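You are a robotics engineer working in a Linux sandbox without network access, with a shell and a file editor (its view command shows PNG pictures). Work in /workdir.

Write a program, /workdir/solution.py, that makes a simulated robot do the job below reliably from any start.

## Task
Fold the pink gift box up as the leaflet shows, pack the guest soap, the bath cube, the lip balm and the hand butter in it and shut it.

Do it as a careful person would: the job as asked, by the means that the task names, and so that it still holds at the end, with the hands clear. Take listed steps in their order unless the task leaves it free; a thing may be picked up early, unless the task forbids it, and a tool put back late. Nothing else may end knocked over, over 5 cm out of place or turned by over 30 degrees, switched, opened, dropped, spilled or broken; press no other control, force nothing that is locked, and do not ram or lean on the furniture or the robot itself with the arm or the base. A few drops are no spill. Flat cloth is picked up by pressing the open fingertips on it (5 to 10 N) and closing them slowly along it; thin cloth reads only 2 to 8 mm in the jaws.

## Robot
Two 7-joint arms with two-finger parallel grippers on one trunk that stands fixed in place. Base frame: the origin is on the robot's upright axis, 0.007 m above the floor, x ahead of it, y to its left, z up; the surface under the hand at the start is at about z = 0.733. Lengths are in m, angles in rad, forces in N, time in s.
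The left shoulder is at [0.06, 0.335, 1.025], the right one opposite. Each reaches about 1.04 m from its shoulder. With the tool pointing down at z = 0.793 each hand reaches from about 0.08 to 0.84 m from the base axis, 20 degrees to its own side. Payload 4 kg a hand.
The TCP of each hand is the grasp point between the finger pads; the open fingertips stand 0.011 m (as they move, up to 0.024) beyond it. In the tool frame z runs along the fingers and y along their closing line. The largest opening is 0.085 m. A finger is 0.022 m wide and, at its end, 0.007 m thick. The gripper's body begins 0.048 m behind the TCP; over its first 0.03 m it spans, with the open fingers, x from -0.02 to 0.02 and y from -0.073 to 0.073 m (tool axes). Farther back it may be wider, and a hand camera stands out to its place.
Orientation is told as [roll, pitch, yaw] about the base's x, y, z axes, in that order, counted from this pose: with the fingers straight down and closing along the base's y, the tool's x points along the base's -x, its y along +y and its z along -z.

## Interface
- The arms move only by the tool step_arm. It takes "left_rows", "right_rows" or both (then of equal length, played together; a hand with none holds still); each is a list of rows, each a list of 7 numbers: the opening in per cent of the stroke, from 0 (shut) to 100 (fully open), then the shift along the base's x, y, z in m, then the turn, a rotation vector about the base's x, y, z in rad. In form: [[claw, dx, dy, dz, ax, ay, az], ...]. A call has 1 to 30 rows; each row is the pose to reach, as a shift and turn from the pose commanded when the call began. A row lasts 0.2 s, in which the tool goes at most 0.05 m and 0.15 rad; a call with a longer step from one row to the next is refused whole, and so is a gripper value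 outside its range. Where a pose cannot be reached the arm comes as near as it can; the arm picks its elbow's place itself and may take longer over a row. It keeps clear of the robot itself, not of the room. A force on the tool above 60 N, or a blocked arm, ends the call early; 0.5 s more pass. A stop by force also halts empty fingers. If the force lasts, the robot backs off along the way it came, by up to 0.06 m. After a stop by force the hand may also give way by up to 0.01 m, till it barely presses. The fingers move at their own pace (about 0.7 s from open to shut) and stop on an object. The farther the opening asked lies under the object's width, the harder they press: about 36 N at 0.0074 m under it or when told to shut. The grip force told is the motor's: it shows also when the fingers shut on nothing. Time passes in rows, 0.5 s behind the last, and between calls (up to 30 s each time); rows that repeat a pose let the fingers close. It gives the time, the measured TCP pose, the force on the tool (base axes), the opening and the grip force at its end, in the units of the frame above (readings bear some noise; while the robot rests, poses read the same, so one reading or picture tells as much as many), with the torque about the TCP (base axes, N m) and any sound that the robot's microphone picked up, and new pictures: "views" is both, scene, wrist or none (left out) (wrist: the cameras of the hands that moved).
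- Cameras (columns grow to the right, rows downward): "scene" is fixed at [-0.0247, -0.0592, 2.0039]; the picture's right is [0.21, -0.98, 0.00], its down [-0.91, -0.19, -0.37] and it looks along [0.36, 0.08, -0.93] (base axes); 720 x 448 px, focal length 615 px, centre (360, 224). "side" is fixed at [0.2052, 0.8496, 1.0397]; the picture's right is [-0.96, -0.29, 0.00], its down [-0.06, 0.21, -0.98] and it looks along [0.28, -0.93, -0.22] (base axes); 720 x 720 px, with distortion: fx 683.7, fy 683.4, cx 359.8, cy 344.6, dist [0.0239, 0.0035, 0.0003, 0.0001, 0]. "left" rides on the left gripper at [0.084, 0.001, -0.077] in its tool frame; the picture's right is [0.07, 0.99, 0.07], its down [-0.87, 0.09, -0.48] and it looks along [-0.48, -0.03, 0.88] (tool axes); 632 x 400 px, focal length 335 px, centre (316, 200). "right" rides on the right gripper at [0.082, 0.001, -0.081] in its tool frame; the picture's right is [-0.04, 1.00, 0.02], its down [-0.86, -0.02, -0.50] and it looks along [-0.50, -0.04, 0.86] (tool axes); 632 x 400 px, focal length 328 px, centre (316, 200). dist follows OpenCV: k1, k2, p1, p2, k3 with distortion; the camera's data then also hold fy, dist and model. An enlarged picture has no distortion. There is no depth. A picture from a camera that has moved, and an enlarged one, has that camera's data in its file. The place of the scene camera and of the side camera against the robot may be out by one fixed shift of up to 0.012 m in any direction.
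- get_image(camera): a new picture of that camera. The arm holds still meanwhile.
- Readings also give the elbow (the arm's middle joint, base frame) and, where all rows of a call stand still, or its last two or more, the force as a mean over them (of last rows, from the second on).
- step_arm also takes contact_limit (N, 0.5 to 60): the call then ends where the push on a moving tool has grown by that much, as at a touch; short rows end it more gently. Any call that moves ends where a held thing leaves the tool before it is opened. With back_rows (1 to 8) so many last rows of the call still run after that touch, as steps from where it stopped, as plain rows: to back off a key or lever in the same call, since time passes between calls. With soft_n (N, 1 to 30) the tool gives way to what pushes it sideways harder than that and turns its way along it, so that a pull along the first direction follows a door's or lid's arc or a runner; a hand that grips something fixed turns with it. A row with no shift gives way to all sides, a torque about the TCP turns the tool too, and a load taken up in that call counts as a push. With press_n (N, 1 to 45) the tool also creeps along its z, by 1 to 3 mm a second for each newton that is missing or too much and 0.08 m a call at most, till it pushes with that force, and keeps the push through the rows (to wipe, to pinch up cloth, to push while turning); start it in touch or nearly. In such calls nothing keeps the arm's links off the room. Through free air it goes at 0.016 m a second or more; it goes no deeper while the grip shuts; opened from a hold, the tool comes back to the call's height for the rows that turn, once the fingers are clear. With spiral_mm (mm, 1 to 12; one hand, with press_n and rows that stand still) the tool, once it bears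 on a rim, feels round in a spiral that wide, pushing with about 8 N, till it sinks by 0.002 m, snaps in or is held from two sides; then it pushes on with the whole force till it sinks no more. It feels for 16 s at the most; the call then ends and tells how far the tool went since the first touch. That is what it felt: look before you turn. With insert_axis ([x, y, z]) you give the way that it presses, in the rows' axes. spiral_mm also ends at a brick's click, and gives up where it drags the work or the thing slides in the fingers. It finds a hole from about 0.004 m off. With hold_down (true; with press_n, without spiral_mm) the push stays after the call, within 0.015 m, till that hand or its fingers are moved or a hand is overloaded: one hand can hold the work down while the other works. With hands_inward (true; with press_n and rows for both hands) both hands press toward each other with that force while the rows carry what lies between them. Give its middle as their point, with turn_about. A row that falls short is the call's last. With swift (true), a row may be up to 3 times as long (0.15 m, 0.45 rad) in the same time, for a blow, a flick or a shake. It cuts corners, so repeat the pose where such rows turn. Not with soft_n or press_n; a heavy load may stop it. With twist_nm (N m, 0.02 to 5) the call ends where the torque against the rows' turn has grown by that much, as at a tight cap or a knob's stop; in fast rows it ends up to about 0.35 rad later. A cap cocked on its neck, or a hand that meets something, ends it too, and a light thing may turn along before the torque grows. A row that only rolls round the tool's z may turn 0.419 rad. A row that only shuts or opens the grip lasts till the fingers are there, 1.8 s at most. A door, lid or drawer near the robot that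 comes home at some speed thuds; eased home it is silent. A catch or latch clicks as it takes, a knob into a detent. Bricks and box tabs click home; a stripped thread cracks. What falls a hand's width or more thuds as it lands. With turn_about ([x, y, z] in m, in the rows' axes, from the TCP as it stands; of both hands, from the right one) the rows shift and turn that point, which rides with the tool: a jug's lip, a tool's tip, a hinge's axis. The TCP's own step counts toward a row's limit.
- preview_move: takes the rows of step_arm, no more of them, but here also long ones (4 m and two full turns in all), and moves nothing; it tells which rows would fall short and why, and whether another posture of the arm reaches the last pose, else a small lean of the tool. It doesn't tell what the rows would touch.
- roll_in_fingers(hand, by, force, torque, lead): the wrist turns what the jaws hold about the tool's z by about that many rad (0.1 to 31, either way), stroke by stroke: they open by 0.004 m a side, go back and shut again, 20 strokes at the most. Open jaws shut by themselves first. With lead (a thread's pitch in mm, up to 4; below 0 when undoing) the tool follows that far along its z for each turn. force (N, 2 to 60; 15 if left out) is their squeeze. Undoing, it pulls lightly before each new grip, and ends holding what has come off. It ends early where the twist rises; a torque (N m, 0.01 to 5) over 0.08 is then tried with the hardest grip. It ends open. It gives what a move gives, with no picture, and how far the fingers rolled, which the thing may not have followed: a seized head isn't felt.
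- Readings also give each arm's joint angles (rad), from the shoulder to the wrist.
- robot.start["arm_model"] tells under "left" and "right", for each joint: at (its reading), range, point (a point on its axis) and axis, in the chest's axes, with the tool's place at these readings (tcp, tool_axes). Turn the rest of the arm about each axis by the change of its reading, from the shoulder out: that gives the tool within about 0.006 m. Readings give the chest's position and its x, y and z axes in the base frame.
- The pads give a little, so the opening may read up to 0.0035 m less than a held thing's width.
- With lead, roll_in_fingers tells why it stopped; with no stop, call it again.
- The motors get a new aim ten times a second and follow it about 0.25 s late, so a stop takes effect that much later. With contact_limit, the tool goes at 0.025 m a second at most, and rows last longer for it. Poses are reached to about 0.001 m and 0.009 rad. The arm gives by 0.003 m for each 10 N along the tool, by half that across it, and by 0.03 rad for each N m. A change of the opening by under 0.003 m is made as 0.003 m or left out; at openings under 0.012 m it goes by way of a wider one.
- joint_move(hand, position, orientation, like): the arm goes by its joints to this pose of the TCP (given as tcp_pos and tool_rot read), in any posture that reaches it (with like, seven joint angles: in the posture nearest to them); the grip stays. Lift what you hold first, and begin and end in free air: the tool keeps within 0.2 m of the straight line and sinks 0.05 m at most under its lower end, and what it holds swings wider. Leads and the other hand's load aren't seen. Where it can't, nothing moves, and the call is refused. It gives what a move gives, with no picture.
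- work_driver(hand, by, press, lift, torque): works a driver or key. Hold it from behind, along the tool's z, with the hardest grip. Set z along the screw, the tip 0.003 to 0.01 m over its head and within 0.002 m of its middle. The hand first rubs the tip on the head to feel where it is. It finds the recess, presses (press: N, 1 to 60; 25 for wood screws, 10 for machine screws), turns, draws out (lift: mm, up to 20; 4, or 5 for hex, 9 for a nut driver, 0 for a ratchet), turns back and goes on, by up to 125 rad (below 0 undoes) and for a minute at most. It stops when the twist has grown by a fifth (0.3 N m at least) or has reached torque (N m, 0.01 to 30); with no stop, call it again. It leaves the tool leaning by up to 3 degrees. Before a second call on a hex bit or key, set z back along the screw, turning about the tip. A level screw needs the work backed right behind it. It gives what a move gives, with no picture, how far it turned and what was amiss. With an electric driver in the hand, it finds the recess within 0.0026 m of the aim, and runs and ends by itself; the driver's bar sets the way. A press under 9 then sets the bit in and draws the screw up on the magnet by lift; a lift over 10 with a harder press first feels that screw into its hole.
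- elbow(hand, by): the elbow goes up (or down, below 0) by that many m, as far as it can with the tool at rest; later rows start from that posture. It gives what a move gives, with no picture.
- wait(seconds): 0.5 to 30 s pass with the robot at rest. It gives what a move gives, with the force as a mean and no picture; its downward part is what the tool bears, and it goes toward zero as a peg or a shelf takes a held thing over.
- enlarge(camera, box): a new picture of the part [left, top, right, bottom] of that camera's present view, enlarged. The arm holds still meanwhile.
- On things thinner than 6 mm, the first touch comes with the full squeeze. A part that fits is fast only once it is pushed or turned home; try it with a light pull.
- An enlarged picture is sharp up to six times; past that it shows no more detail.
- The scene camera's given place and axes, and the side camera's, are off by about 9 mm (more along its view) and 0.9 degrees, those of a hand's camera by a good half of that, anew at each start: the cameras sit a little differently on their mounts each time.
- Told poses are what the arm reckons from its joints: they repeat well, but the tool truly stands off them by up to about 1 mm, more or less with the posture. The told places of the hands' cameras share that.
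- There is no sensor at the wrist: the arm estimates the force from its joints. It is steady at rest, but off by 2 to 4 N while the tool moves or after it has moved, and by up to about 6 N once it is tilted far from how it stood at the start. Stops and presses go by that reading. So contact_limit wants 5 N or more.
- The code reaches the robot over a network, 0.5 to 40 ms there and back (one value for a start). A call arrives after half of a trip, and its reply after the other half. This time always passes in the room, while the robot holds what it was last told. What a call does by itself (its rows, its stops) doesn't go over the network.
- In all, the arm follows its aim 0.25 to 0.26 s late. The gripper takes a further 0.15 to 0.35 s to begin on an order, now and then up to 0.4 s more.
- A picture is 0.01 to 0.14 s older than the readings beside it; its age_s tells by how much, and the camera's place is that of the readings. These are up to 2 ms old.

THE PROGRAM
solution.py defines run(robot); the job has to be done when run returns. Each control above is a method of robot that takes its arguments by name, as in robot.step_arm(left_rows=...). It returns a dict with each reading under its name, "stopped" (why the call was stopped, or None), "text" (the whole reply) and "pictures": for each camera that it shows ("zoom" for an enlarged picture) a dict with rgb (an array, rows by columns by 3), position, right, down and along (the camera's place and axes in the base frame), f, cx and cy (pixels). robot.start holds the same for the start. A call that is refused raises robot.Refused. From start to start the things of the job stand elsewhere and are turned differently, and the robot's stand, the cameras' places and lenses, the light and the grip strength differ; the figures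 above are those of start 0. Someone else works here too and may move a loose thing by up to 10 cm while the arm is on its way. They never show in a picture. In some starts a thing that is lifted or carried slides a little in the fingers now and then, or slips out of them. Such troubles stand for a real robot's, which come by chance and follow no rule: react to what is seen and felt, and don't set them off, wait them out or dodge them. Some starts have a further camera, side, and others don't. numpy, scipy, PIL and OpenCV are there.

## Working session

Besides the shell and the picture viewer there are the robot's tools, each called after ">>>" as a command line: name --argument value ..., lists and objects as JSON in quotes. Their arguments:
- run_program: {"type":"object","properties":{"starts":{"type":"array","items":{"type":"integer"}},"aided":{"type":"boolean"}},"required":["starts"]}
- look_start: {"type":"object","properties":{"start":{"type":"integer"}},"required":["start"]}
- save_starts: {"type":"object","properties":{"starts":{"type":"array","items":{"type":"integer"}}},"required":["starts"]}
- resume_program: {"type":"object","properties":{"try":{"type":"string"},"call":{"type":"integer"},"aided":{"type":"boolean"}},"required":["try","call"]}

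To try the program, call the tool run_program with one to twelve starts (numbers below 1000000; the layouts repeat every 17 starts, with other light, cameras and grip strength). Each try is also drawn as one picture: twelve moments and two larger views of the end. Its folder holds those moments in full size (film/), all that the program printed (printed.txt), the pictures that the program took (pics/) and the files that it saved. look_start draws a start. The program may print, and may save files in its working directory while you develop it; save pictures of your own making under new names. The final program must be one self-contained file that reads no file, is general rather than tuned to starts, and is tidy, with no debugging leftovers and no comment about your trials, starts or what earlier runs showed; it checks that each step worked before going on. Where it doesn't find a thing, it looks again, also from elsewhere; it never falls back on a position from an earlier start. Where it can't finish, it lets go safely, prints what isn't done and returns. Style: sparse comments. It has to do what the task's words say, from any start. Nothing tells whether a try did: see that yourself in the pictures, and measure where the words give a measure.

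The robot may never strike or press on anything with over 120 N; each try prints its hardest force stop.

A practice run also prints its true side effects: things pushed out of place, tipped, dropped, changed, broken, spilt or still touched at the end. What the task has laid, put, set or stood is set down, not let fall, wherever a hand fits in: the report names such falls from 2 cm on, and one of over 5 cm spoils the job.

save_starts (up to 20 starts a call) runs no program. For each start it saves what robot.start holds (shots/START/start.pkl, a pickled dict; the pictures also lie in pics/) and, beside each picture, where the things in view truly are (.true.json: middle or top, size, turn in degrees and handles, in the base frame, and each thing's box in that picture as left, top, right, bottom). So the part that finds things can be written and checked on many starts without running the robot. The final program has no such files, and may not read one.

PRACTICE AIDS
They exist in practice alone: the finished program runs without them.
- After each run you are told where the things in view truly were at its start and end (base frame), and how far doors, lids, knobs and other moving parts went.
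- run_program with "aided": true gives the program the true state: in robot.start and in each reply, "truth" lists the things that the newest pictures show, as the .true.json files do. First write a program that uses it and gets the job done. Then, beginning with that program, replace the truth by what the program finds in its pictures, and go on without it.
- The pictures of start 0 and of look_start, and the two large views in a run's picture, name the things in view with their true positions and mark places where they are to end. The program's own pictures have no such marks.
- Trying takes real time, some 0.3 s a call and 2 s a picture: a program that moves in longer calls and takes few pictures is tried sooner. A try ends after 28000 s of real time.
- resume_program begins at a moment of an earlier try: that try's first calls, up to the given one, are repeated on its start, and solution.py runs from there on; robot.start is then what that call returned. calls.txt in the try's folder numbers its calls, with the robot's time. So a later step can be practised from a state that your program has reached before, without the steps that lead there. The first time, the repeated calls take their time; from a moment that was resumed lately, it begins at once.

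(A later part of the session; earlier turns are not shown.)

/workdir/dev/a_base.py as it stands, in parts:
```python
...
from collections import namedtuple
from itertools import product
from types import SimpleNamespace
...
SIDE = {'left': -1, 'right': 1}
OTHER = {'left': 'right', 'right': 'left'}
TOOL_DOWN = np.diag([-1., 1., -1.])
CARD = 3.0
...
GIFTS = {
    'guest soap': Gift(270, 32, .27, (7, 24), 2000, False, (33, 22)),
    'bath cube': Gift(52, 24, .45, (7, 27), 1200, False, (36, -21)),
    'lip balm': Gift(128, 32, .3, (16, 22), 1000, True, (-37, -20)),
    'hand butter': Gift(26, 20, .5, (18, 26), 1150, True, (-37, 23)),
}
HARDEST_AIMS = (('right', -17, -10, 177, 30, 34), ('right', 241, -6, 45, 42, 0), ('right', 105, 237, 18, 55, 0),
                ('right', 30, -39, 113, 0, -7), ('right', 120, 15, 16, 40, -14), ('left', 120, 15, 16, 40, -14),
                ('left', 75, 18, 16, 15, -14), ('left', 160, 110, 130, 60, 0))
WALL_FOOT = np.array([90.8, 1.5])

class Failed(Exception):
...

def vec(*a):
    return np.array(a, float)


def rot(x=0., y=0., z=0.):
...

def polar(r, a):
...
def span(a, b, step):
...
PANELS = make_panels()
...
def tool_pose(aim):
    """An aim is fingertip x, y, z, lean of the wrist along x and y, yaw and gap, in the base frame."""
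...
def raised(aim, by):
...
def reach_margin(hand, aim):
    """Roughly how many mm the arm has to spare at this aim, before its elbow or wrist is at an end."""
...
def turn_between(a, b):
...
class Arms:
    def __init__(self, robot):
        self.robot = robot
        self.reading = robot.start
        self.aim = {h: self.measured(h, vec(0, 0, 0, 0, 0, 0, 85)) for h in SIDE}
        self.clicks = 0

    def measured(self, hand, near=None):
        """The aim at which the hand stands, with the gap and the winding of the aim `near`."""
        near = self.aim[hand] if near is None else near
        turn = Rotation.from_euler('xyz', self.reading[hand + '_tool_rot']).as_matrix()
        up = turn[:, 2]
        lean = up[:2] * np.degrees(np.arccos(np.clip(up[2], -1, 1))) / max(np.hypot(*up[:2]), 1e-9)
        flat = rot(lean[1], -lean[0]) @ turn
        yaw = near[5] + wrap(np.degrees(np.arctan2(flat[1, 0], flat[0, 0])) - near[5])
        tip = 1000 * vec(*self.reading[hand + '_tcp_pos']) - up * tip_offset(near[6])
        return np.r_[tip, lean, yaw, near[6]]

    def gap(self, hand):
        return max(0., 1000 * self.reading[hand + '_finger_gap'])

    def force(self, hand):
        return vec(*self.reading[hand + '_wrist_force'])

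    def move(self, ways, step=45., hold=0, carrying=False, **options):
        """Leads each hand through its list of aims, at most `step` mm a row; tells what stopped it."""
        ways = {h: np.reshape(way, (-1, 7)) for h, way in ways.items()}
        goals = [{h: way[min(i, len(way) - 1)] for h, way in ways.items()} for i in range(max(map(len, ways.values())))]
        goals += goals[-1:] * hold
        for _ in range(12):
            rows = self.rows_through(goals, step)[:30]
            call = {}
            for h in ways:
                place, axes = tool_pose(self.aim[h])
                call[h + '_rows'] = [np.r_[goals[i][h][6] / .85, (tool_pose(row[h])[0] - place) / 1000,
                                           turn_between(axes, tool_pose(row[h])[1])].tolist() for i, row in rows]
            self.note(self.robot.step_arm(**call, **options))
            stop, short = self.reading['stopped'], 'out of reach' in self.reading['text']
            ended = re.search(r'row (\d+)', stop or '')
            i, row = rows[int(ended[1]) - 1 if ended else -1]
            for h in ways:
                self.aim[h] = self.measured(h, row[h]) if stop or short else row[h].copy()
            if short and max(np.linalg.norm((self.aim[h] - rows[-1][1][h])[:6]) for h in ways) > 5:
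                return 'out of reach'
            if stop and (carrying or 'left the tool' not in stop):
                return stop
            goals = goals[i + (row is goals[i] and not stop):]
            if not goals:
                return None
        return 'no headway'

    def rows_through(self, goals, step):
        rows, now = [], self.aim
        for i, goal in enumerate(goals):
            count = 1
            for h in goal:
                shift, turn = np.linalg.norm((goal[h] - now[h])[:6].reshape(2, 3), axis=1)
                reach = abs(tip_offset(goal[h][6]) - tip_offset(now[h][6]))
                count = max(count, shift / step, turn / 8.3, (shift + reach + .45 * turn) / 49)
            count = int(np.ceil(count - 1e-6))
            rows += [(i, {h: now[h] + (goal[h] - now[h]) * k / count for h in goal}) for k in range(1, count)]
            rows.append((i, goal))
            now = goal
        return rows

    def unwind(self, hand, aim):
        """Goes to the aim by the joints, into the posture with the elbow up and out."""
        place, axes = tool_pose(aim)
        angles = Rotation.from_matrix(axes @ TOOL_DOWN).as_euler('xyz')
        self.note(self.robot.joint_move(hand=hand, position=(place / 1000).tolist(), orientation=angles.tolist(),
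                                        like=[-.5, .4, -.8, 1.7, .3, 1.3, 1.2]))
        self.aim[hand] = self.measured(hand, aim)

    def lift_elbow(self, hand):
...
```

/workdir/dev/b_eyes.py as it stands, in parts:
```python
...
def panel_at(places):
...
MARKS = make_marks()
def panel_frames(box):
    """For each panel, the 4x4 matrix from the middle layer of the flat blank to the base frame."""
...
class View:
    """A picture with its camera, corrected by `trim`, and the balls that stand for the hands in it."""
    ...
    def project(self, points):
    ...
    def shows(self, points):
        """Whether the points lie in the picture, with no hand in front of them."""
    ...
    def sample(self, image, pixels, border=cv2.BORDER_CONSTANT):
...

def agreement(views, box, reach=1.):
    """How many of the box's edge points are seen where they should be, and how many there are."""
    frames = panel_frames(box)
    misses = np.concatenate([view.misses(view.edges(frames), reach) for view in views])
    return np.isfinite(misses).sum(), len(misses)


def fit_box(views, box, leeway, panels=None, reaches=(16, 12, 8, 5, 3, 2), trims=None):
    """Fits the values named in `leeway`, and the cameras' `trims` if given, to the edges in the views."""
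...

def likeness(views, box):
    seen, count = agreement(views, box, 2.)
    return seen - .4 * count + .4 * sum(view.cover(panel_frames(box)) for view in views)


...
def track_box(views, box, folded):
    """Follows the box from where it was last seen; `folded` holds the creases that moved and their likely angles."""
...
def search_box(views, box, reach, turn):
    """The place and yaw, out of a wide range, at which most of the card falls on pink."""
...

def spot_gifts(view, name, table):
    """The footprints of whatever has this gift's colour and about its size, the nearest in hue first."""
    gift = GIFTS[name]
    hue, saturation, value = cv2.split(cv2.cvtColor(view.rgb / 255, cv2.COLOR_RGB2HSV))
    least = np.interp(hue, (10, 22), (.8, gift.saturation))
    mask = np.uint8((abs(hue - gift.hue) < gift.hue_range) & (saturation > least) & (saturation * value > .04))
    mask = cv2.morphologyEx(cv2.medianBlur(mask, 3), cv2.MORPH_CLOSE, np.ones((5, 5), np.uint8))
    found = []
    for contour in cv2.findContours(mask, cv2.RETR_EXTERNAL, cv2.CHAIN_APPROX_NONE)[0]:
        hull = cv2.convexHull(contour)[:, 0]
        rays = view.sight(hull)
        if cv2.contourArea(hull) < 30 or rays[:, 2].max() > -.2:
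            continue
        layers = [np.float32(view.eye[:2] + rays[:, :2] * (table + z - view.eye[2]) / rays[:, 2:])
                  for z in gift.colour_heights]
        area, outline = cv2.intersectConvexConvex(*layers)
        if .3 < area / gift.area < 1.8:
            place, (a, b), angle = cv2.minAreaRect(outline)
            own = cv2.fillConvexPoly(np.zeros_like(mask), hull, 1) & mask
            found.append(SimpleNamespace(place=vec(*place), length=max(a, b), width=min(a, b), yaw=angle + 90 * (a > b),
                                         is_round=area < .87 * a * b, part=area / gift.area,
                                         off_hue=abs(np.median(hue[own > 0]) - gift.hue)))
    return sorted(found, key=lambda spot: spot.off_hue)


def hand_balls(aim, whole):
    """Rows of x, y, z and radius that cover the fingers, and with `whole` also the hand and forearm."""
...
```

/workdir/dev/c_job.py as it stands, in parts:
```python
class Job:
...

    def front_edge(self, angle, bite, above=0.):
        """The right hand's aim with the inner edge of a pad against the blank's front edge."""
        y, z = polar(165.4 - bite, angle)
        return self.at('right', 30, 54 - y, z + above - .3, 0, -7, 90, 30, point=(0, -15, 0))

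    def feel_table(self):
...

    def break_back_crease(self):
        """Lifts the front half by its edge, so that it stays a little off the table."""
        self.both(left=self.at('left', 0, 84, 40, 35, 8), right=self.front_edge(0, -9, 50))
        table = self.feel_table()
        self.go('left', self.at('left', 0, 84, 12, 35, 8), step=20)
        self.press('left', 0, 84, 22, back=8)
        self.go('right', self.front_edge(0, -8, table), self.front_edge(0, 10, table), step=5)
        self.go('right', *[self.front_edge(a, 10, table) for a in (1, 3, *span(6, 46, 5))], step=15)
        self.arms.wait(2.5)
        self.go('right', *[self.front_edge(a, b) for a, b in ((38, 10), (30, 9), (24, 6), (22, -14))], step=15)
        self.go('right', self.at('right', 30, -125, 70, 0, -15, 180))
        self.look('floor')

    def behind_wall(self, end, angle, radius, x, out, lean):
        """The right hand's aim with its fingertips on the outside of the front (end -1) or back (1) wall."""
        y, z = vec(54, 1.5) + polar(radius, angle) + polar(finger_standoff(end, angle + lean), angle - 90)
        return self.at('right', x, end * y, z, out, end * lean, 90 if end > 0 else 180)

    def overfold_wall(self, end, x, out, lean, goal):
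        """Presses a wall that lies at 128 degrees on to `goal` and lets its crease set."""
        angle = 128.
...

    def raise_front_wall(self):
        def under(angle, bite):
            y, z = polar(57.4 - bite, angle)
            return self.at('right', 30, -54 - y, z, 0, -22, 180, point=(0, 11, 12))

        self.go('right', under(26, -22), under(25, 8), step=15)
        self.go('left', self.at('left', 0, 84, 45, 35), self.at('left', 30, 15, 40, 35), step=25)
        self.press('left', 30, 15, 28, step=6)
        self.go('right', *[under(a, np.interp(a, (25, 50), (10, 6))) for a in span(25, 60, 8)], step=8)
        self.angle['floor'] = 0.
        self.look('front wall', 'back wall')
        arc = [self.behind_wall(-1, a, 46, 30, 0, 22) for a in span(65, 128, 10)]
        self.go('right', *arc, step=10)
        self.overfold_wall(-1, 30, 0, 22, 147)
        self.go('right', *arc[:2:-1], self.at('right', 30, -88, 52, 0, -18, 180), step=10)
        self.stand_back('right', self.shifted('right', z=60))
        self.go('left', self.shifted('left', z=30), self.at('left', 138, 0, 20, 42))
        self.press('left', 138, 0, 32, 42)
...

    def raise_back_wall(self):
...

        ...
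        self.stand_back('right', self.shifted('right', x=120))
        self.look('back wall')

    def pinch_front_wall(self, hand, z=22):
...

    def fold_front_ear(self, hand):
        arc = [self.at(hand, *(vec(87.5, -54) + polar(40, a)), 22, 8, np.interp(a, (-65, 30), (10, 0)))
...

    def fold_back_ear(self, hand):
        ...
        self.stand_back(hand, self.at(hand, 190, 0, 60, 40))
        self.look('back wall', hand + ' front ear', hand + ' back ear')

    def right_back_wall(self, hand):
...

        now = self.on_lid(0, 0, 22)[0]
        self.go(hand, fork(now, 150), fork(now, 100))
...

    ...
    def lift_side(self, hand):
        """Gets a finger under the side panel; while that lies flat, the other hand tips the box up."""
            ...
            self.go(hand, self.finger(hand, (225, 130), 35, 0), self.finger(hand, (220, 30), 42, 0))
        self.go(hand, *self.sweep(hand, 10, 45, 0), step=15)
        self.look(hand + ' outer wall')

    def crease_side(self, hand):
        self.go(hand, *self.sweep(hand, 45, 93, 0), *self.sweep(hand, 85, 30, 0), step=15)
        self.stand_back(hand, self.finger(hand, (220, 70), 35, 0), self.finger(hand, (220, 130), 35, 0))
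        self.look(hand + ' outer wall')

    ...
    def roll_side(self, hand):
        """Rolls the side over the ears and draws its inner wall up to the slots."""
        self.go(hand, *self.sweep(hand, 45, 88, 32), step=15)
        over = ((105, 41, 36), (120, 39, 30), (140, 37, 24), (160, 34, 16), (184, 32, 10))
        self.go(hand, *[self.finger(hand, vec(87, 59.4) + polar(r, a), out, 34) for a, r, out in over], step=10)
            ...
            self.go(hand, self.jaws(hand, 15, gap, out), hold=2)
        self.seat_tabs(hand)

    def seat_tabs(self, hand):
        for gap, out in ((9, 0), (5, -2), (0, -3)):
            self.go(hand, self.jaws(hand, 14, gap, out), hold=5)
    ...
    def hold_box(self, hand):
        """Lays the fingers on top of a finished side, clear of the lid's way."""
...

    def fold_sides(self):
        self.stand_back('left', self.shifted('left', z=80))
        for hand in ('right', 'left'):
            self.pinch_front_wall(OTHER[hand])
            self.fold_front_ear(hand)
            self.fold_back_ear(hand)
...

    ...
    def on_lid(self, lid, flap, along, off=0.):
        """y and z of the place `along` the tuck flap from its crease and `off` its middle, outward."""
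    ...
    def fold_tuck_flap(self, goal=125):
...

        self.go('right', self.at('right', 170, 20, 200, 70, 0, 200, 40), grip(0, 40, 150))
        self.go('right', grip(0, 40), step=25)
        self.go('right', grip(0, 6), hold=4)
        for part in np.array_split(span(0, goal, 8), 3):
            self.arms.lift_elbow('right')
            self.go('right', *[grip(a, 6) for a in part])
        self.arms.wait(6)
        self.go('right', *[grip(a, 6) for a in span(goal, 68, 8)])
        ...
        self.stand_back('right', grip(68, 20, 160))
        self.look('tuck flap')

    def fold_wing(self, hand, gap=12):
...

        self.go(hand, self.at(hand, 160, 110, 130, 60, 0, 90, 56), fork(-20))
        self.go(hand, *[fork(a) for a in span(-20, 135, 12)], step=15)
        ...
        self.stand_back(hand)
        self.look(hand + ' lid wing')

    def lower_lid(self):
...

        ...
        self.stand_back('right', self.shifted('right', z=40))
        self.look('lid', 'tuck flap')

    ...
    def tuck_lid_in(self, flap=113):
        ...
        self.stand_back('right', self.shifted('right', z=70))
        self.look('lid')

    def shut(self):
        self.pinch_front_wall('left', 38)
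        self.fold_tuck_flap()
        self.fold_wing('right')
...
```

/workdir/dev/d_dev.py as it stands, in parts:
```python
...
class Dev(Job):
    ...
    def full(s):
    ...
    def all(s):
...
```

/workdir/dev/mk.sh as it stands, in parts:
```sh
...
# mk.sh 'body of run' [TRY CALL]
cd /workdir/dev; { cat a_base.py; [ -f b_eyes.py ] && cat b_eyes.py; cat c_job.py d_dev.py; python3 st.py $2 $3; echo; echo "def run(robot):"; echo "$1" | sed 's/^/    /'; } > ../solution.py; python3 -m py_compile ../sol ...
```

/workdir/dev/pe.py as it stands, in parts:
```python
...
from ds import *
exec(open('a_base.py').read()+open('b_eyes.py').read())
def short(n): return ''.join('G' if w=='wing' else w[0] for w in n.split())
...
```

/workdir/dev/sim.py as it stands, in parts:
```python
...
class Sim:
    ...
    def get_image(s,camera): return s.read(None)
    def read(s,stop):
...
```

```bash
cd /workdir/dev; python3 - <<'E'
s=open('a_base.py').read()
a=s.index("    def move(self"); b=s.index("    def rows_through")
s=s[:a]+'''    def grips(self, hand):
        return self.gap(hand) > 1.3 and self.reading[hand + '_gripper_force'] > 9

    def move(self, ways, step=45., hold=0, carrying=False, **options):
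        """Leads each hand through its list of aims, at most `step` mm a row; tells what stopped it."""
        ways = {h: np.reshape(way, (-1, 7)) for h, way in ways.items()}
        goals = [{h: way[min(i, len(way) - 1)] for h, way in ways.items()} for i in range(max(map(len, ways.values())))]
        goals += goals[-1:] * hold
        for _ in range(20):
            rows = self.rows_through(goals, step)[:30]
            for h in ways:
                rows = self.spare_elbow(h, rows)
            call = {}
            for h in ways:
                place, axes = tool_pose(self.aim[h])
                call[h + '_rows'] = [np.r_[goals[i][h][6] / .85, (tool_pose(row[h])[0] - place) / 1000,
                                           turn_between(axes, tool_pose(row[h])[1])].tolist() for i, row in rows]
            self.call('step_arm', **call, **options)
            stop, short = self.reading['stopped'], 'out of reach' in self.reading['text']
            ended = re.search(r'row (\\d+)', stop or '')
            i, row = rows[min(int(ended[1]), len(rows)) - 1 if ended else -1]
            for h in ways:
                measured = self.measured(h, row[h])
                astray = np.linalg.norm((measured - row[h])[:3]) > 2.5 + .9 * np.linalg.norm(self.force(h))
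                self.aim[h] = measured if stop or short or astray else row[h].copy()
            if short and max(np.linalg.norm((self.aim[h] - rows[-1][1][h])[:6]) for h in ways) > 5:
                return 'out of reach'
            if stop and (carrying or 'left the tool' not in stop):
                return stop
            goals = goals[i + (row is goals[i] and not stop):]
            if not goals:
                return None
        return 'no headway'

'''+s[b:]
a=s.index("    def unwind(")
s=s[:a]+'''    def spare_elbow(self, hand, rows):
        """Long turns of the hand can sink the elbow to the table: lifts it, and keeps as many rows as are safe."""
        turns = [np.linalg.norm((row[hand] - self.aim[hand])[3:6]) for _, row in rows]
        if self.reading[hand + '_elbow'][2] < .98 and max(turns) > 15:
            with suppress(Failed):
                self.call('elbow', hand=hand, by=.12)
        safe = max(20, 230 * (self.reading[hand + '_elbow'][2] - .85))
        return rows[:next((i for i, turn in enumerate(turns) if turn > safe), None)]

    def unwind(self, hand, aim):
        """Goes to the aim by the joints, into the posture with the elbow up and out."""
        place, axes = tool_pose(aim)
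        angles = Rotation.from_matrix(axes @ TOOL_DOWN).as_euler('xyz')
        self.call('joint_move', hand=hand, position=(place / 1000).tolist(), orientation=angles.tolist(),
                  like=[-.5, .4, -.8, 1.7, .3, 1.3, 1.2])
        self.aim[hand] = self.measured(hand, aim)

    def wait(self, seconds):
        self.call('wait', seconds=seconds)

    def call(self, control, **arguments):
        try:
            self.reading = getattr(self.robot, control)(**arguments)
        except self.robot.Refused as refusal:
            raise Failed(f'a move was refused: {refusal}') from refusal
        self.clicks += sum(line.count('click') for line in self.reading['text'].splitlines() if 'heard' in line)
'''
s=s.replace("from itertools","from contextlib import suppress\nfrom itertools").replace("TOOL_DOWN = ","CAMERAS = ('left', 'right', 'scene')\nTOOL_DOWN = ",1)
s=s.replace("WALL_FOOT = ","HAND_ROOM = ((10, -122), (50, -122), (240, -20), (240, 10), (-235, -6), (170, 268))\nWALL_FOOT = ")
s=s.replace('''def vec(*a):''','''def check(condition, trouble):
    if not condition:
        raise Failed(trouble)


def vec(*a):''')
open('a_base.py','w').write(s)

s=open('b_eyes.py').read()
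s=s.replace('''def likeness(''','''def match(views, box):
    seen, count = agreement(views, box, 1.5)
    return seen / (count + 10)


def likeness(''').replace("def agreement(views, box, reach=1.)","def agreement(views, box, reach)")
s=s.replace('''def spot_gifts(''','''def free_table(views, box):
    """A function that tells how far places lie within the free part of the table; outside it is below 0."""
    corner, cell = vec(0, -500), 4
    grid = np.dstack([corner + cell * np.dstack(np.mgrid[:240, :350]), np.full((240, 350), box['z'])])
    under_blank = panel_at(((grid - (box['x'], box['y'], 0)) @ rot(z=box['yaw']))[..., :2]) >= 0
    free = cv2.dilate(np.uint8(under_blank), np.ones((3, 3), np.uint8))
    for view in views:
        edges = view.edges(panel_frames(box))
        if len(edges.scale) > 30:
            red, _, blue = cv2.split(view.rgb)
            tint = (blue - red) / (blue + red + 20)
            table = np.median(view.sample(tint, [edges.pixels + 15 * edges.normal * edges.scale[:, None]]))
            shown = view.shows(grid.reshape(-1, 3)).reshape(free.shape)
            free |= shown & (view.sample(tint, view.project(grid)) > .7 * table - .025)
    for operation, size in ((cv2.MORPH_CLOSE, 3), (cv2.MORPH_OPEN, 15)):
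        free = cv2.morphologyEx(free, operation, np.ones((size, size), np.uint8))
    room = cell * (cv2.distanceTransform(free, cv2.DIST_L2, 5) - cv2.distanceTransform(1 - free, cv2.DIST_L2, 5))
    return lambda places: room[tuple(np.clip(np.rint((places - corner) / cell), 0, (239, 349)).astype(int).T)]


def spot_gifts(''')
s=s.replace("is_round=area < .87 * a * b, part=area / gift.area,\n                                         off_hue","is_round=area < .87 * a * b, off_hue")
open('b_eyes.py','w').write(s)

s=open('c_job.py').read()
s=s.replace('self.angle[','self.box[')
def swap(first,nxt,new):
    global s
    a=s.index('    def '+first+'('); b=s.index('    def '+nxt+'(') if nxt else len(s)
    s=s[:a]+new.lstrip('\n')+('\n' if nxt else '')+s[b:]
swap('__init__','front_edge','''
    def __init__(self, robot):
        self.robot = robot
        self.arms = Arms(robot)
        self.trims = {camera: np.zeros(7) for camera in CAMERAS}
        self.box = {'x': 450., 'y': 150., 'z': 740., 'yaw': -90., **dict.fromkeys(PANELS, 0.)}
        self.pincher = None

    @property
    def origin(self):
        return vec(self.box['x'], self.box['y'], self.box['z'])

    def at(self, hand, x, y, z, out=0., back=0., spin=0., gap=0., point=(0, 0, 0), box=None):
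        """The aim that puts `point` (from the fingertips, hand upright) at a place in the box frame.

        x and the lean `out` count toward the hand's own side; `spin` turns its camera inward.
        """
        s, box = SIDE[hand], box or self.box
        tip = vec(s * x, y, z) - rot(-back, s * out) @ (vec(*point) * (s, 1, 1))
        frame = rot(z=box['yaw'])
        lean = frame @ vec(s * out, back, 0)
        return np.r_[frame @ tip + (box['x'], box['y'], box['z']), lean[:2], box['yaw'] + 90 - s * spin, gap]

    def shifted(self, hand, x=0., y=0., z=0., gap=None):
        aim = self.arms.aim[hand].copy()
        aim[:3] += rot(z=self.box['yaw']) @ vec(SIDE[hand] * x, y, z)
        if gap is not None:
            aim[6] = gap
        return aim

    def in_box_frame(self, point):
        return (point - self.origin) @ rot(z=self.box['yaw'])

    def tip(self, hand):
        return self.in_box_frame(self.arms.measured(hand)[:3])

    def go(self, hand, *aims, **options):
        self.both(**{hand: aims}, **options)

    def both(self, **options):
        ways = {h: options.pop(h) for h in SIDE if h in options}
        stop = self.arms.move(ways, **options)
        check(not stop, f'an arm was stopped: {stop}')

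    def hover(self, hand, *aims, **options):
        """Goes to a last aim that lies in free air, and makes up for any shortfall on the way."""
        self.go(hand, *aims, hold=1, **options)
        if np.linalg.norm((self.arms.measured(hand) - aims[-1])[:6]) > 1.5:
            self.arms.aim[hand] = self.arms.measured(hand)
            self.go(hand, aims[-1], **options)

    def lookout(self, hand, box=None):
        return self.at(hand, 170, -10, 175, 42, 0, 90, 60, box=box)

    def stand_back(self, hand, *way):
        self.hover(hand, *way, self.lookout(hand))

    def press(self, hand, x, y, force, out=35, back=0, step=10):
        self.go(hand, self.at(hand, x, y, CARD + 2.5 - .42 * force, out, back), step=step)

    def touch(self, hand, aim):
        """Lowers the hand toward the aim till it meets something; gives the height of its fingertips."""
        stop = self.arms.move({hand: aim}, step=2.5, contact_limit=6)
        check('force' in (stop or ''), 'the table was not felt where the cameras show it')
        return self.arms.measured(hand)[2]

    def let_go(self):
        """Opens what is gripped, and draws both hands out and away from the box."""
        self.pincher = None
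        for hand in sorted(SIDE, key=self.arms.grips):
            aim = self.arms.measured(hand)
            if aim[2] < self.box['z'] + 165 or SIDE[hand] * self.tip(hand)[0] < 140:
                if self.arms.grips(hand):
                    aim[6] = min(85, self.arms.gap(hand) + 18)
                    self.arms.move({hand: aim}, hold=3)
                aim[:3] -= 80 * tool_pose(aim)[1][:, 2]
                self.arms.move({hand: [aim, raised(aim, max(0, self.box['z'] + 150 - aim[2]))]}, step=25)
                self.arms.move({hand: self.shifted(hand, x=max(0, 170 - SIDE[hand] * self.tip(hand)[0]))})
                self.arms.move({hand: self.lookout(hand, self.squared())})

    def attempt(self, step, *arguments, creases=(), tries=3):
        """Does the step; after a failure lets go, looks how the `creases` stand and does it again."""
        for _ in range(tries - 1):
            try:
                return step(*arguments)
            except Failed:
                self.let_go()
                self.look({name: self.box[name] for name in creases})
        return step(*arguments)

    def views(self, *cameras):
        self.arms.wait(.5)
        aims = {h: self.arms.measured(h, np.r_[self.arms.aim[h][:6], self.arms.gap(h)]) for h in SIDE}
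        return [View(camera, self.robot.get_image(camera=camera)['pictures'][camera], self.trims[camera],
                     np.vstack([hand_balls(aims[h], h != camera) for h in SIDE])) for camera in cameras]

    def look(self, folded=None):
        """Finds the box anew, with the creases in `folded` near the angles given; tells how far it has moved."""
        folded, before = folded or {}, self.box
        views = self.views(*SIDE)
        box = track_box(views, before, folded)
        if match(views, box) < .7:
            views += self.views('scene')
            guesses = [search_box(views, {**before, **folded}, *scope) for scope in ((16, 0), (144, 40))]
            found = [box] + [track_box(views, guess, folded) for guess in guesses]
            box = max(found, key=lambda other: likeness(views, other))
        check(match(views, box) > .45, 'the box does not look as it should')
        self.box = box
        return np.hypot(box['x'] - before['x'], box['y'] - before['y']) + 2 * abs(box['yaw'] - before['yaw'])

    def squared(self):
        return {**self.box, 'yaw': np.clip(self.box['yaw'], -102, -82)}

    def park(self, middle):
        """Takes the hands to both sides of this y, where their cameras overlook the table."""
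        aims = {h: vec(410, middle - 300 * s, 1000, 0, -45 * s, -90 * s, 85) for h, s in SIDE.items()}
        for hand in sorted(SIDE, key=lambda h: SIDE[h] * (aims[h][1] - self.arms.aim[h][1])):
            if self.arms.reading[hand + '_joint angles'][6] < 0:
                self.arms.unwind(hand, aims[hand])
            else:
                self.go(hand, aims[hand])

    def sight_blank(self):
        """Searches all the table for the flat blank; gives the views if it is found."""
        views = self.views(*CAMERAS)
        trims = {camera: trim.copy() for camera, trim in self.trims.items()}
        box = fit_box(views, search_box(views, {**self.box, 'yaw': -90}, 360, 180),
                      {'x': 20, 'y': 20, 'z': 6, 'yaw': 5}, reaches=(25, 16, 10, 6, 4, 2), trims=trims)
        if match(views, box) < .65:
            return []
        self.box, self.trims = box, trims
        return views

    def find_blank(self):
        for middle in (170, 20, 270):
            self.park(middle)
            views = self.sight_blank()
            if views:
                self.both(**{h: self.lookout(h, self.squared()) for h in SIDE})
                return views + self.sight_blank()
        raise Failed('the flat box was not found')

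    def place_blank(self):
        """Slides the blank to where both arms reach it well and nothing is in their way."""
        room = free_table(self.find_blank(), self.box)
        outline = np.vstack([MARKS.place[MARKS.cut][::2, :2], HAND_ROOM])

        def bother(box):
            space = room(outline @ rot(z=-box['yaw'])[:2, :2] + (box['x'], box['y'])).min()
            ease = min(reach_margin(aim[0], self.at(*aim, box=box)) for aim in HARDEST_AIMS) if space > -20 else -50
            return (3 * max(0, 16 - space) + max(0, 25 - ease) + .1 * max(0, box['y'] - 200)
                    + .4 * abs(box['yaw'] + 92) + max(0, abs(box['yaw'] + 92) - 8) - .3 * min(space, 30))

        near = [{**self.box, 'x': self.box['x'] + x, 'y': self.box['y'] + y, 'yaw': yaw}
                for x, y, yaw in product(span(-72, 72, 6), span(-72, 72, 12), span(-100, -84, 4))]
        goal = min(near, key=lambda box: bother(box) + .03 * np.hypot(box['x'] - self.box['x'], box['y'] - self.box['y']))
        for _ in range(3):
            self.attempt(self.drag_blank, goal)
            if bother(self.box) < bother(goal) + 12:
                break
        check(abs(self.box['yaw'] - goal['yaw']) < 20, 'the flat box could not be turned square')

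    def drag_ways(self, goal):
        ways = {}
        for h, s in SIDE.items():
            way = ways[h] = np.array([self.at(h, 120, 0, CARD, spin=60, box={
                key: self.box[key] + share * (goal[key] - self.box[key])
                for key, share in (('x', min(1, 2 * part)), ('y', min(1, 2 * part)), ('z', 0), ('yaw', part))})
                for part in np.linspace(0, 1.12, 7)])
            way[:, 3:5] = max(product(range(-20, 31, 10), -s * vec(5, 15, 25, 35)), key=lambda lean: min(
                60, *[reach_margin(h, np.r_[aim[:3], lean, aim[5:]]) for aim in way]) - np.hypot(lean[0], lean[1] + s * 15))
            way[:, 2] += [abs(tool_pose(aim)[1][2, :2]) @ (11, 6.5) for aim in way]
        return ways

    def drag_blank(self, goal):
        """Slides the flat blank with a fingertip of each hand, and so feels the table's height."""
        for _ in range(3):
            self.both(**{h: raised(way[0], 60) for h, way in self.drag_ways(goal).items()})
            if self.look() < 25:
                break
        ways = self.drag_ways(goal)
        self.both(**{h: raised(ways[h][0], 18) for h in SIDE}, step=25)
        felt = {h: self.touch(h, raised(ways[h][0], -22)) - ways[h][0, 2] for h in SIDE}
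        check(abs(felt['left'] - felt['right']) < 3, 'the hands felt the table at different heights')
        self.box['z'] += np.mean(list(felt.values()))
        self.both(**{h: raised(ways[h], felt[h] - 9) for h in SIDE}, step=12)
        self.box = {**goal, 'z': self.box['z']}
        self.both(**{h: [raised(ways[h][-1], 50), self.lookout(h)] for h in SIDE})
        views = self.views(*CAMERAS)
        self.box = fit_box(views, search_box(views, self.box, 120, 60), {'x': 20, 'y': 20, 'yaw': 5}, trims=self.trims)

    def trim_cameras(self):
        """Finds how the cameras sit on their mounts, from views of the flat blank with the hands turned three ways."""
        views = self.views(*CAMERAS)
        for hand in SIDE:
            for y, spin in ((-10, 0), (110, 180)):
                aims = [self.at(hand, 70, y, 140, out, 0, spin, 60) for out in (10, 20, 30, 40)]
                self.arms.move({hand: max(aims, key=lambda aim: min(40, reach_margin(hand, aim)))})
                views += self.views(hand)
            self.stand_back(hand)
        trims = {camera: trim.copy() for camera, trim in self.trims.items()}
        box = fit_box(views, {**self.box, **dict.fromkeys(PANELS, 0.)}, {'x': 20, 'y': 20, 'yaw': 5}, trims=trims)
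        check(match(views, box) > .75, 'the views of the flat box do not agree')
        self.box, self.trims = box, trims
''')
swap('break_back_crease','behind_wall','''
    def break_back_crease(self):
        """Lifts the front half by its edge, so that it stays a little off the table."""
        self.both(left=self.at('left', 0, 84, 40, 35, 8), right=self.front_edge(0, -9, 50))
        check(self.look() < 12, 'the box was moved')
        table = self.feel_table()
        self.go('left', self.at('left', 0, 84, 12, 35, 8), step=20)
        self.press('left', 0, 84, 22, back=8)
        self.go('right', self.front_edge(0, -8, table), self.front_edge(0, 10, table), step=5)
        self.go('right', *[self.front_edge(a, 10, table) for a in (1, 3, *span(6, 46, 5))], step=15)
        self.arms.wait(2.5)
        self.go('right', *[self.front_edge(a, b) for a, b in ((38, 10), (30, 9), (24, 6), (22, -14))], step=15)
        self.hover('right', self.at('right', 30, -125, 70, self.off_trunk(), -15, 180))
        self.look({'floor': 16})
        check(self.box['floor'] > 9, 'its front half did not come off the table')

    def off_trunk(self):
        """How far the right hand leans out before the box, so that its arm clears the robot's trunk."""
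        return np.interp(self.box['y'], (170, 330), (0, 25))
''')
swap('raise_front_wall','fold_front_ear','''
    def lift_front_wall(self):
        """Presses the floor down again while the front wall rests on a fingertip, and lifts that on."""
        def under(angle, bite):
            y, z = polar(57.4 - bite, angle)
            return self.at('right', 30, -54 - y, z, self.off_trunk(), -22, 180, point=(0, 11, 12))

        self.go('right', under(26, -22), under(25, 8), step=15)
        self.go('left', self.at('left', 0, 84, 45, 35), self.at('left', 30, 15, 40, 35), step=25)
        self.press('left', 30, 15, 28, step=6)
        self.go('right', *[under(a, np.interp(a, (25, 50), (10, 6))) for a in span(25, 60, 8)], step=8)
        self.box['floor'] = 0.
        self.look({'front wall': 54, 'back wall': 15})
        check(self.box['front wall'] > 35, 'the front wall slid off the finger')

    def raise_front_wall(self):
        self.break_back_crease()
        self.lift_front_wall()
        out = self.off_trunk()
        arc = [self.behind_wall(-1, a, 46, 30, out, 22) for a in span(65, 128, 10)]
        self.go('right', *arc, step=10)
        self.overfold_wall(-1, 30, out, 22, 147)
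        self.go('right', *arc[:2:-1], self.at('right', 30, -88, 52, out, -18, 180), step=10)
        self.stand_back('right', self.shifted('right', z=60))
        self.pin_left_side()
        self.look({'front wall': 86, 'left front ear': -10, 'right front ear': -10})
        check(self.box['front wall'] > 70, 'the front wall does not stay up')

    def pin_left_side(self):
        self.go('left', self.shifted('left', z=30), self.at('left', 138, 0, 20, 42))
        self.press('left', 138, 0, 32, 42)

    def raise_back_wall(self):
        def flap(angle, x=52):
            return self.behind_wall(1, angle, 184, x, 55, 0)

        if self.tip('left')[2] > 20:
            self.pin_left_side()
        self.go('right', flap(32, 105), flap(8, 105))
        rise = [flap(a) for a in span(8, 130, 7)]
        slide = [self.behind_wall(1, a, r, 0, 26, 18) for a, r in ((130, 184), (127, 100), (126, 45))]
        self.go('right', *rise, step=24)
        self.go('right', *slide, step=20)
        self.overfold_wall(1, 0, 26, 18, 151)
        self.go('right', *slide[::-1], step=15)
        self.go('right', *rise[:7:-1], step=24)
        self.stand_back('right', self.shifted('right', x=120))
        self.stand_back('left', self.shifted('left', z=80))
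        self.look({'back wall': 88, 'left back ear': -14, 'right back ear': -14})
        check(self.box['back wall'] > 75, 'the back wall does not stay up')

    def pinch_front_wall(self, hand, z=22):
        """Has this hand hold the box by its front wall, in place of the other."""
        if self.pincher == hand:
            return
        self.let_front_wall_go()
        y = -54 - 35 / np.tan(np.radians(self.box['front wall']))
        self.hover(hand, self.at(hand, 75, y, 85, 28, 0, 90, 30))
        check(self.look() < 10, 'the box was moved')
        self.go(hand, self.at(hand, 40, y, z, 28, 0, 90, 30), step=20)
        self.go(hand, self.at(hand, 40, -54, z, 28, 0, 90, 0), hold=4)
        self.go(hand, self.shifted(hand, z=-2))
        check(self.arms.grips(hand), 'the front wall is not between the fingers')
        self.pincher, self.box['front wall'] = hand, 90.
        self.look()

    def let_front_wall_go(self):
        hand, self.pincher = self.pincher, None
        if hand:
            self.go(hand, self.shifted(hand, z=3, gap=30), hold=3)
            self.stand_back(hand, self.at(hand, 70, -54, 85, 28, 0, 90, 30), self.at(hand, 130, -54, 130, 35, 0, 90, 30))
            self.look()
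''')
s=s.replace('''        self.look('back wall', hand + ' front ear', hand + ' back ear')
''','''
    def fold_ears(self, hand):
        ears = {hand + ' front ear': self.fold_front_ear, hand + ' back ear': self.fold_back_ear}
        self.pinch_front_wall(OTHER[hand])
        for ear, fold in ears.items():
            if self.box[ear] < 70:
                fold(hand)
        self.stand_back(hand)
        self.look({'back wall': 80, **dict.fromkeys(ears, 92)})
        check(min(self.box[ear] for ear in ears) > 70, f'the {hand} ears do not stay folded')
''')
s=s.replace('''        now = self.on_lid(0, 0, 22)[0]''','''        self.pinch_front_wall(OTHER[hand])
        now = self.on_lid(0, 0, 22)[0]''').replace('''        self.look('back wall')
''','''        self.look({'back wall': 88})
        check(80 < self.box['back wall'] < 100, 'the back wall does not stand upright')
''')
s=s.replace('''        if self.box[hand + ' outer wall'] < 25:
''','''        if self.box[hand + ' outer wall'] < 25:
            self.pinch_front_wall(holder)
''').replace('''10, 45, 0), step=15)
        self.look(hand + ' outer wall')
''','''10, 45, 0), step=15)
        self.box.update({hand + ' wall top': 6., hand + ' inner wall': 6.})
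        self.look({hand + ' outer wall': 42})
        check(self.box[hand + ' outer wall'] > 25, f'the finger did not get under the {hand} side')
''').replace('''    def crease_side(self, hand):
''','''    def crease_side(self, hand):
        self.lift_side(hand)
''').replace('''        self.look(hand + ' outer wall')
''','''        self.box.update({hand + ' wall top': 1., hand + ' inner wall': 1.})
        self.look({hand + ' outer wall': 38})
''').replace('''up to the slots."""
''','''up to the slots."""
        self.lift_side(hand)
''').replace('''        self.seat_tabs(hand)
''','''        self.seat_tabs(hand)
        self.box.update({f'{hand} {name}': 90. for name in (*SIDE_CREASES, 'front ear', 'back ear')})
        check(self.arms.clicks >= 2, f'the {hand} tabs did not click into their slots')
''')
swap('fold_sides','on_lid','''
    def lock_right_side(self):
        self.pinch_front_wall('left')
        self.roll_side('right')

    def lock_left_side(self):
        self.let_front_wall_go()
        if self.tip('right')[2] > 80:
            self.pinch_front_wall('right')
        self.roll_side('left')

    def fold(self):
        self.place_blank()
        self.attempt(self.trim_cameras)
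        self.attempt(self.raise_front_wall, creases=('floor', 'front wall', 'back wall'))
        self.attempt(self.raise_back_wall, creases=('back wall',))
        for hand in ('right', 'left'):
            self.attempt(self.fold_ears, hand, creases=('back wall', hand + ' front ear', hand + ' back ear'))
        self.attempt(self.right_back_wall, 'left', creases=('back wall',))
        self.attempt(self.crease_side, 'left', creases=('left outer wall',))
        self.attempt(self.lock_right_side, creases=['right ' + name for name in SIDE_CREASES])
        self.attempt(self.lock_left_side, creases=['left ' + name for name in SIDE_CREASES])
        self.let_front_wall_go()
        self.both(**{h: [self.shifted(h, z=50), self.lookout(h)] for h in SIDE})
        self.look({hand + ' outer wall': 90 for hand in SIDE})
        check(min(self.box[hand + ' outer wall'] for hand in SIDE) > 80, 'a side has sprung open')

    def overlook(self, place):
        """Takes the right hand's camera straight over this place on the table."""
        leans = [(lean, yaw) for lean in (29, 20, 10) for yaw in (-90, -60, -120)]
        aims = [np.r_[vec(*place, self.box['z'] + 230) - rot(z=yaw) @ rot(y=-lean) @ vec(-84, 0, 91),
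                      polar(-lean, yaw), yaw, 85] for lean, yaw in leans]
        aim = max(aims, key=lambda other: min(25, reach_margin('right', other)))
        now = self.arms.aim['right']
        self.arms.move({'right': [raised(now, max(0, aim[2] - 50 - now[2])), aim]})

    def loose(self, name, view):
        """Where the view shows this gift outside the box, the likeliest place first."""
        return [spot for spot in spot_gifts(view, name, self.box['z'])
                if (spot.is_round == GIFTS[name].is_round or spot.off_hue < 9) and not self.inside(spot)
                and 180 < spot.place[0] < 760 and np.linalg.norm(spot.place - self.origin[:2]) < 620]

    def inside(self, spot):
        return (abs(self.in_box_frame(vec(*spot.place, 0))[:2]) < (82, 52)).all()

    def find_gift(self, name):
        """Looks down on the gift, first where the tray stands and then elsewhere; gives its footprint and the view."""
        for x, y in ((350, 0), (230, -30), (330, 120), (470, 0)):
            place = self.at('right', x, y, 0)[:2]
            for _ in range(3):
                self.overlook(place)
                view, = self.views('right')
                spots = self.loose(name, view)
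                if spots and np.linalg.norm(spots[0].place - view.eye[:2]) < 50:
                    return spots[0], view
                spots = spots or self.loose(name, *self.views('scene'))
                if not spots or self.in_box_frame(vec(*spots[0].place, 0))[0] < 100:
                    break
                place = spots[0].place
        raise Failed(f'the {name} was not found')

    def grips_for(self, name, spot, view):
        """The aims at which the gift can be gripped, those with most room for the fingers and the arm first."""
        others = [other for kind in GIFTS for other in spot_gifts(view, kind, self.box['z'])
                  if np.linalg.norm(other.place - spot.place) > 20]
        period = 15 if GIFTS[name].is_round else 90 if spot.length < 1.25 * spot.width else 180

        def ease(aim):
            fingers = [spot.place + polar(s * (aim[6] / 2 + 4), aim[5] + 90) for s in (-1, 1)]
            room = [np.linalg.norm(finger - other.place) - other.length / 2 - 10 for finger in fingers for other in others]
            return min([12, *room]) + min(25, reach_margin('right', aim)) - .03 * abs(aim[5] + 80)

        aims = [np.r_[spot.place, self.box['z'] + 12.5, polar(-14, yaw), yaw, min(85, spot.length + 17)]
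                for yaw in np.arange((spot.yaw + 200) % period - 200, 30, period)]
        return sorted(aims, key=ease, reverse=True)

    def pick(self, name):
        last, knocks = np.inf, 0
        for _ in range(6):
            spot, view = self.find_gift(name)
            grips = self.grips_for(name, spot, view)
            grip = grips[knocks * max(1, len(grips) // 3) % len(grips)]
            self.hover('right', raised(grip, 120), raised(grip, 45))
            places = [last] + [other.place for other in spot_gifts(*self.views('right'), name, self.box['z'])]
            last = spot.place
            if min(np.linalg.norm(place - spot.place) for place in places) > 6:
                continue
            self.go('right', raised(grip, 22), step=25)
            self.arms.move({'right': grip}, step=5, contact_limit=8)
            if self.arms.measured('right')[2] < grip[2] + 3:
                for squeeze in (3, 6, 9):
                    self.go('right', self.shifted('right', gap=spot.length - squeeze), hold=4)
                    if self.arms.reading['right_gripper_force'] > 14:
                        return
            knocks += 1
            self.go('right', self.shifted('right', z=3, gap=grip[6]), hold=3)
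        raise Failed(f'the {name} could not be gripped')

    def put(self, name):
        """Carries the gripped gift low over the side wall and sets it down at its place in the box."""
        x, y = GIFTS[name].place
        width, gap = self.arms.gap('right'), self.arms.aim['right'][6]

        def over_place(z):
            return self.at('right', x, y, CARD + 8 + .09 * width + z, -10 * np.sign(x), -14, 0, gap)

        self.hover('right', self.shifted('right', z=40), self.at('right', 150, -10, 86, 0, -14, 0, gap), over_place(72),
                   step=35, carrying=True)
        self.go('right', over_place(14), step=15, carrying=True)
        check(self.arms.grips('right'), f'the {name} slipped out of the fingers')
        self.arms.move({'right': over_place(0)}, step=4, contact_limit=8)
        self.go('right', self.shifted('right', gap=width + 7), hold=3)
        self.go('right', self.shifted('right', x=-4 * np.sign(x), y=-3, z=22), step=10)

    def packed(self, name):
        """Looks into the box, from two sides if need be, whether the gift lies in it."""
        for x, y in ((0, 0), (GIFTS[name].place[0], 15)):
            self.go('right', self.at('right', x, y, 110, 0, -14, 0, 60))
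            found = any(self.inside(spot) for view in self.views(*SIDE) for spot in spot_gifts(view, name, self.box['z']))
            if found:
                break
        self.stand_back('right', self.at('right', 120, -30, 150, 20, -14, 0, 60))
        self.look()
        return found

    def pack(self, name):
        for _ in range(4):
            try:
                self.pick(name)
                self.put(name)
            except Failed:
                self.set_down()
                self.let_go()
                self.look()
                self.go('right', self.at('right', 120, -30, 150, 20, -14, 0, 60))
            if self.packed(name):
                return
        raise Failed(f'the {name} did not get into the box')

    def set_down(self):
        """Lowers a gift that is still gripped till it rests on something."""
        if self.arms.grips('right') and self.arms.gap('right') > 12:
            self.arms.move({'right': self.shifted('right', z=8 - self.tip('right')[2])}, step=5, contact_limit=8)
''')
s=s.replace('''        self.go('right', self.at('right', 170, 20, 200, 70, 0, 200, 40), grip(0, 40, 150))''','''        self.pinch_front_wall('left', 38)
        self.hover('right', self.at('right', 170, 20, 200, 55, 0, 230, 40), grip(0, 40, 150))''')
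s=s.replace('''        for part in np.array_split(span(0, goal, 8), 3):
            self.arms.lift_elbow('right')
            self.go('right', *[grip(a, 6) for a in part])
''','''        self.go('right', *[grip(a, 6) for a in span(0, goal, 8)])
''').replace("grip(0,","grip(now,").replace("span(0, goal, 8)","span(now, goal, 8)").replace('''        self.hover('right', self.at('right', 170, 20, 200''','''        now = self.box['tuck flap']
        self.hover('right', self.at('right', 170, 20, 200''')
s=s.replace('''        self.look('tuck flap')
''','''        self.look({'tuck flap': 67})
        check(self.box['tuck flap'] > 45, 'the tuck flap does not stay folded')
''').replace('''        self.go(hand, self.at(hand, 160, 110, 130''','''        self.pinch_front_wall(OTHER[hand], 38)
        self.go(hand, self.at(hand, 160, 110, 130''').replace('''        self.look(hand + ' lid wing')
''','''        self.look({hand + ' lid wing': 94})
        check(self.box[hand + ' lid wing'] > 82, f'the {hand} wing of the lid does not stay folded')
''').replace("self.look('lid', 'tuck flap')","self.look({'lid': 21})").replace('''z=70))
        self.look('lid')
''','''z=70))
''')
swap('shut',None,'''
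    def close_lid(self):
        self.let_front_wall_go()
        self.hold_box('left')
        if self.box['lid'] < 15:
            self.lower_lid()
        self.tuck_lid_in()
        self.stand_back('left', self.shifted('left', x=5, z=30))
        self.box['tuck flap'] = 88.
        self.look({'lid': 90})
        check(self.box['lid'] > 80, 'the lid does not stay shut')

    def shut(self):
        self.attempt(self.fold_tuck_flap, creases=('lid', 'tuck flap'))
        for hand in ('right', 'left'):
            self.attempt(self.fold_wing, hand, creases=('lid', hand + ' lid wing'))
        self.attempt(self.close_lid, creases=('lid', 'tuck flap'))

    def run(self):
        steps = [('folding the box', self.fold), *[(f'packing the {name}', partial(self.pack, name)) for name in GIFTS],
                 ('shutting the box', self.shut)]
        for i, (_, step) in enumerate(steps):
            try:
                step()
            except Failed as trouble:
                with suppress(Failed):
                    self.set_down()
                    self.let_go()
                print(f'Not done: {", ".join(what for what, _ in steps[i:])} ({trouble}).')
                return
        print('The box is folded, packed and shut.')
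''')
open('c_job.py','w').write(s)
s=open('a_base.py').read().replace("from itertools","from functools import partial\nfrom itertools").replace("WALL_FOOT = ","SIDE_CREASES = ('outer wall', 'wall top', 'inner wall')\nWALL_FOOT = ")
open('a_base.py','w').write(s)
E
grep -n "self.yaw\|look('" c_job.py; cat st.py; sed -n 75,131p sim.py | cut -c1-220 | grep -n "def \|gripper_force\|elbow"
```

```text
import sys,json,os
if len(sys.argv)>2 and os.path.exists(f'/workdir/runs/{sys.argv[1]}/states.txt'):
    d='/workdir/runs/'+sys.argv[1]
    t=[float(l.split()[1]) for l in open(d+'/calls.txt') if l.split()[0]==sys.argv[2]][0]
    S=[json.loads(l) for l in open(d+'/states.txt')]
    print('STATE =',[s for s in S if s['t']<t+.11][-1])
8:    def F(s,h):
10:    def step_arm(s,left_rows=None,right_rows=None,contact_limit=None,views=None):
31:    def wait(s,seconds):
34:    def get_image(s,camera): return s.read(None)
35:    def read(s,stop):
40:            r[h+'_finger_gap']=2*(.0575*np.sin(np.arcsin(37/57.5)-q)+.0057); r[h+'_gripper_force']=0; r[h+'_elbow']=[0,0,1.3]
41:        def th(n,name,hz):
46:    def snap(s,label='',eye=(250,-330,260),at=(0,10,60),f=520,w=440,h=330):
55:    def sheet(s,cols=4):
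```

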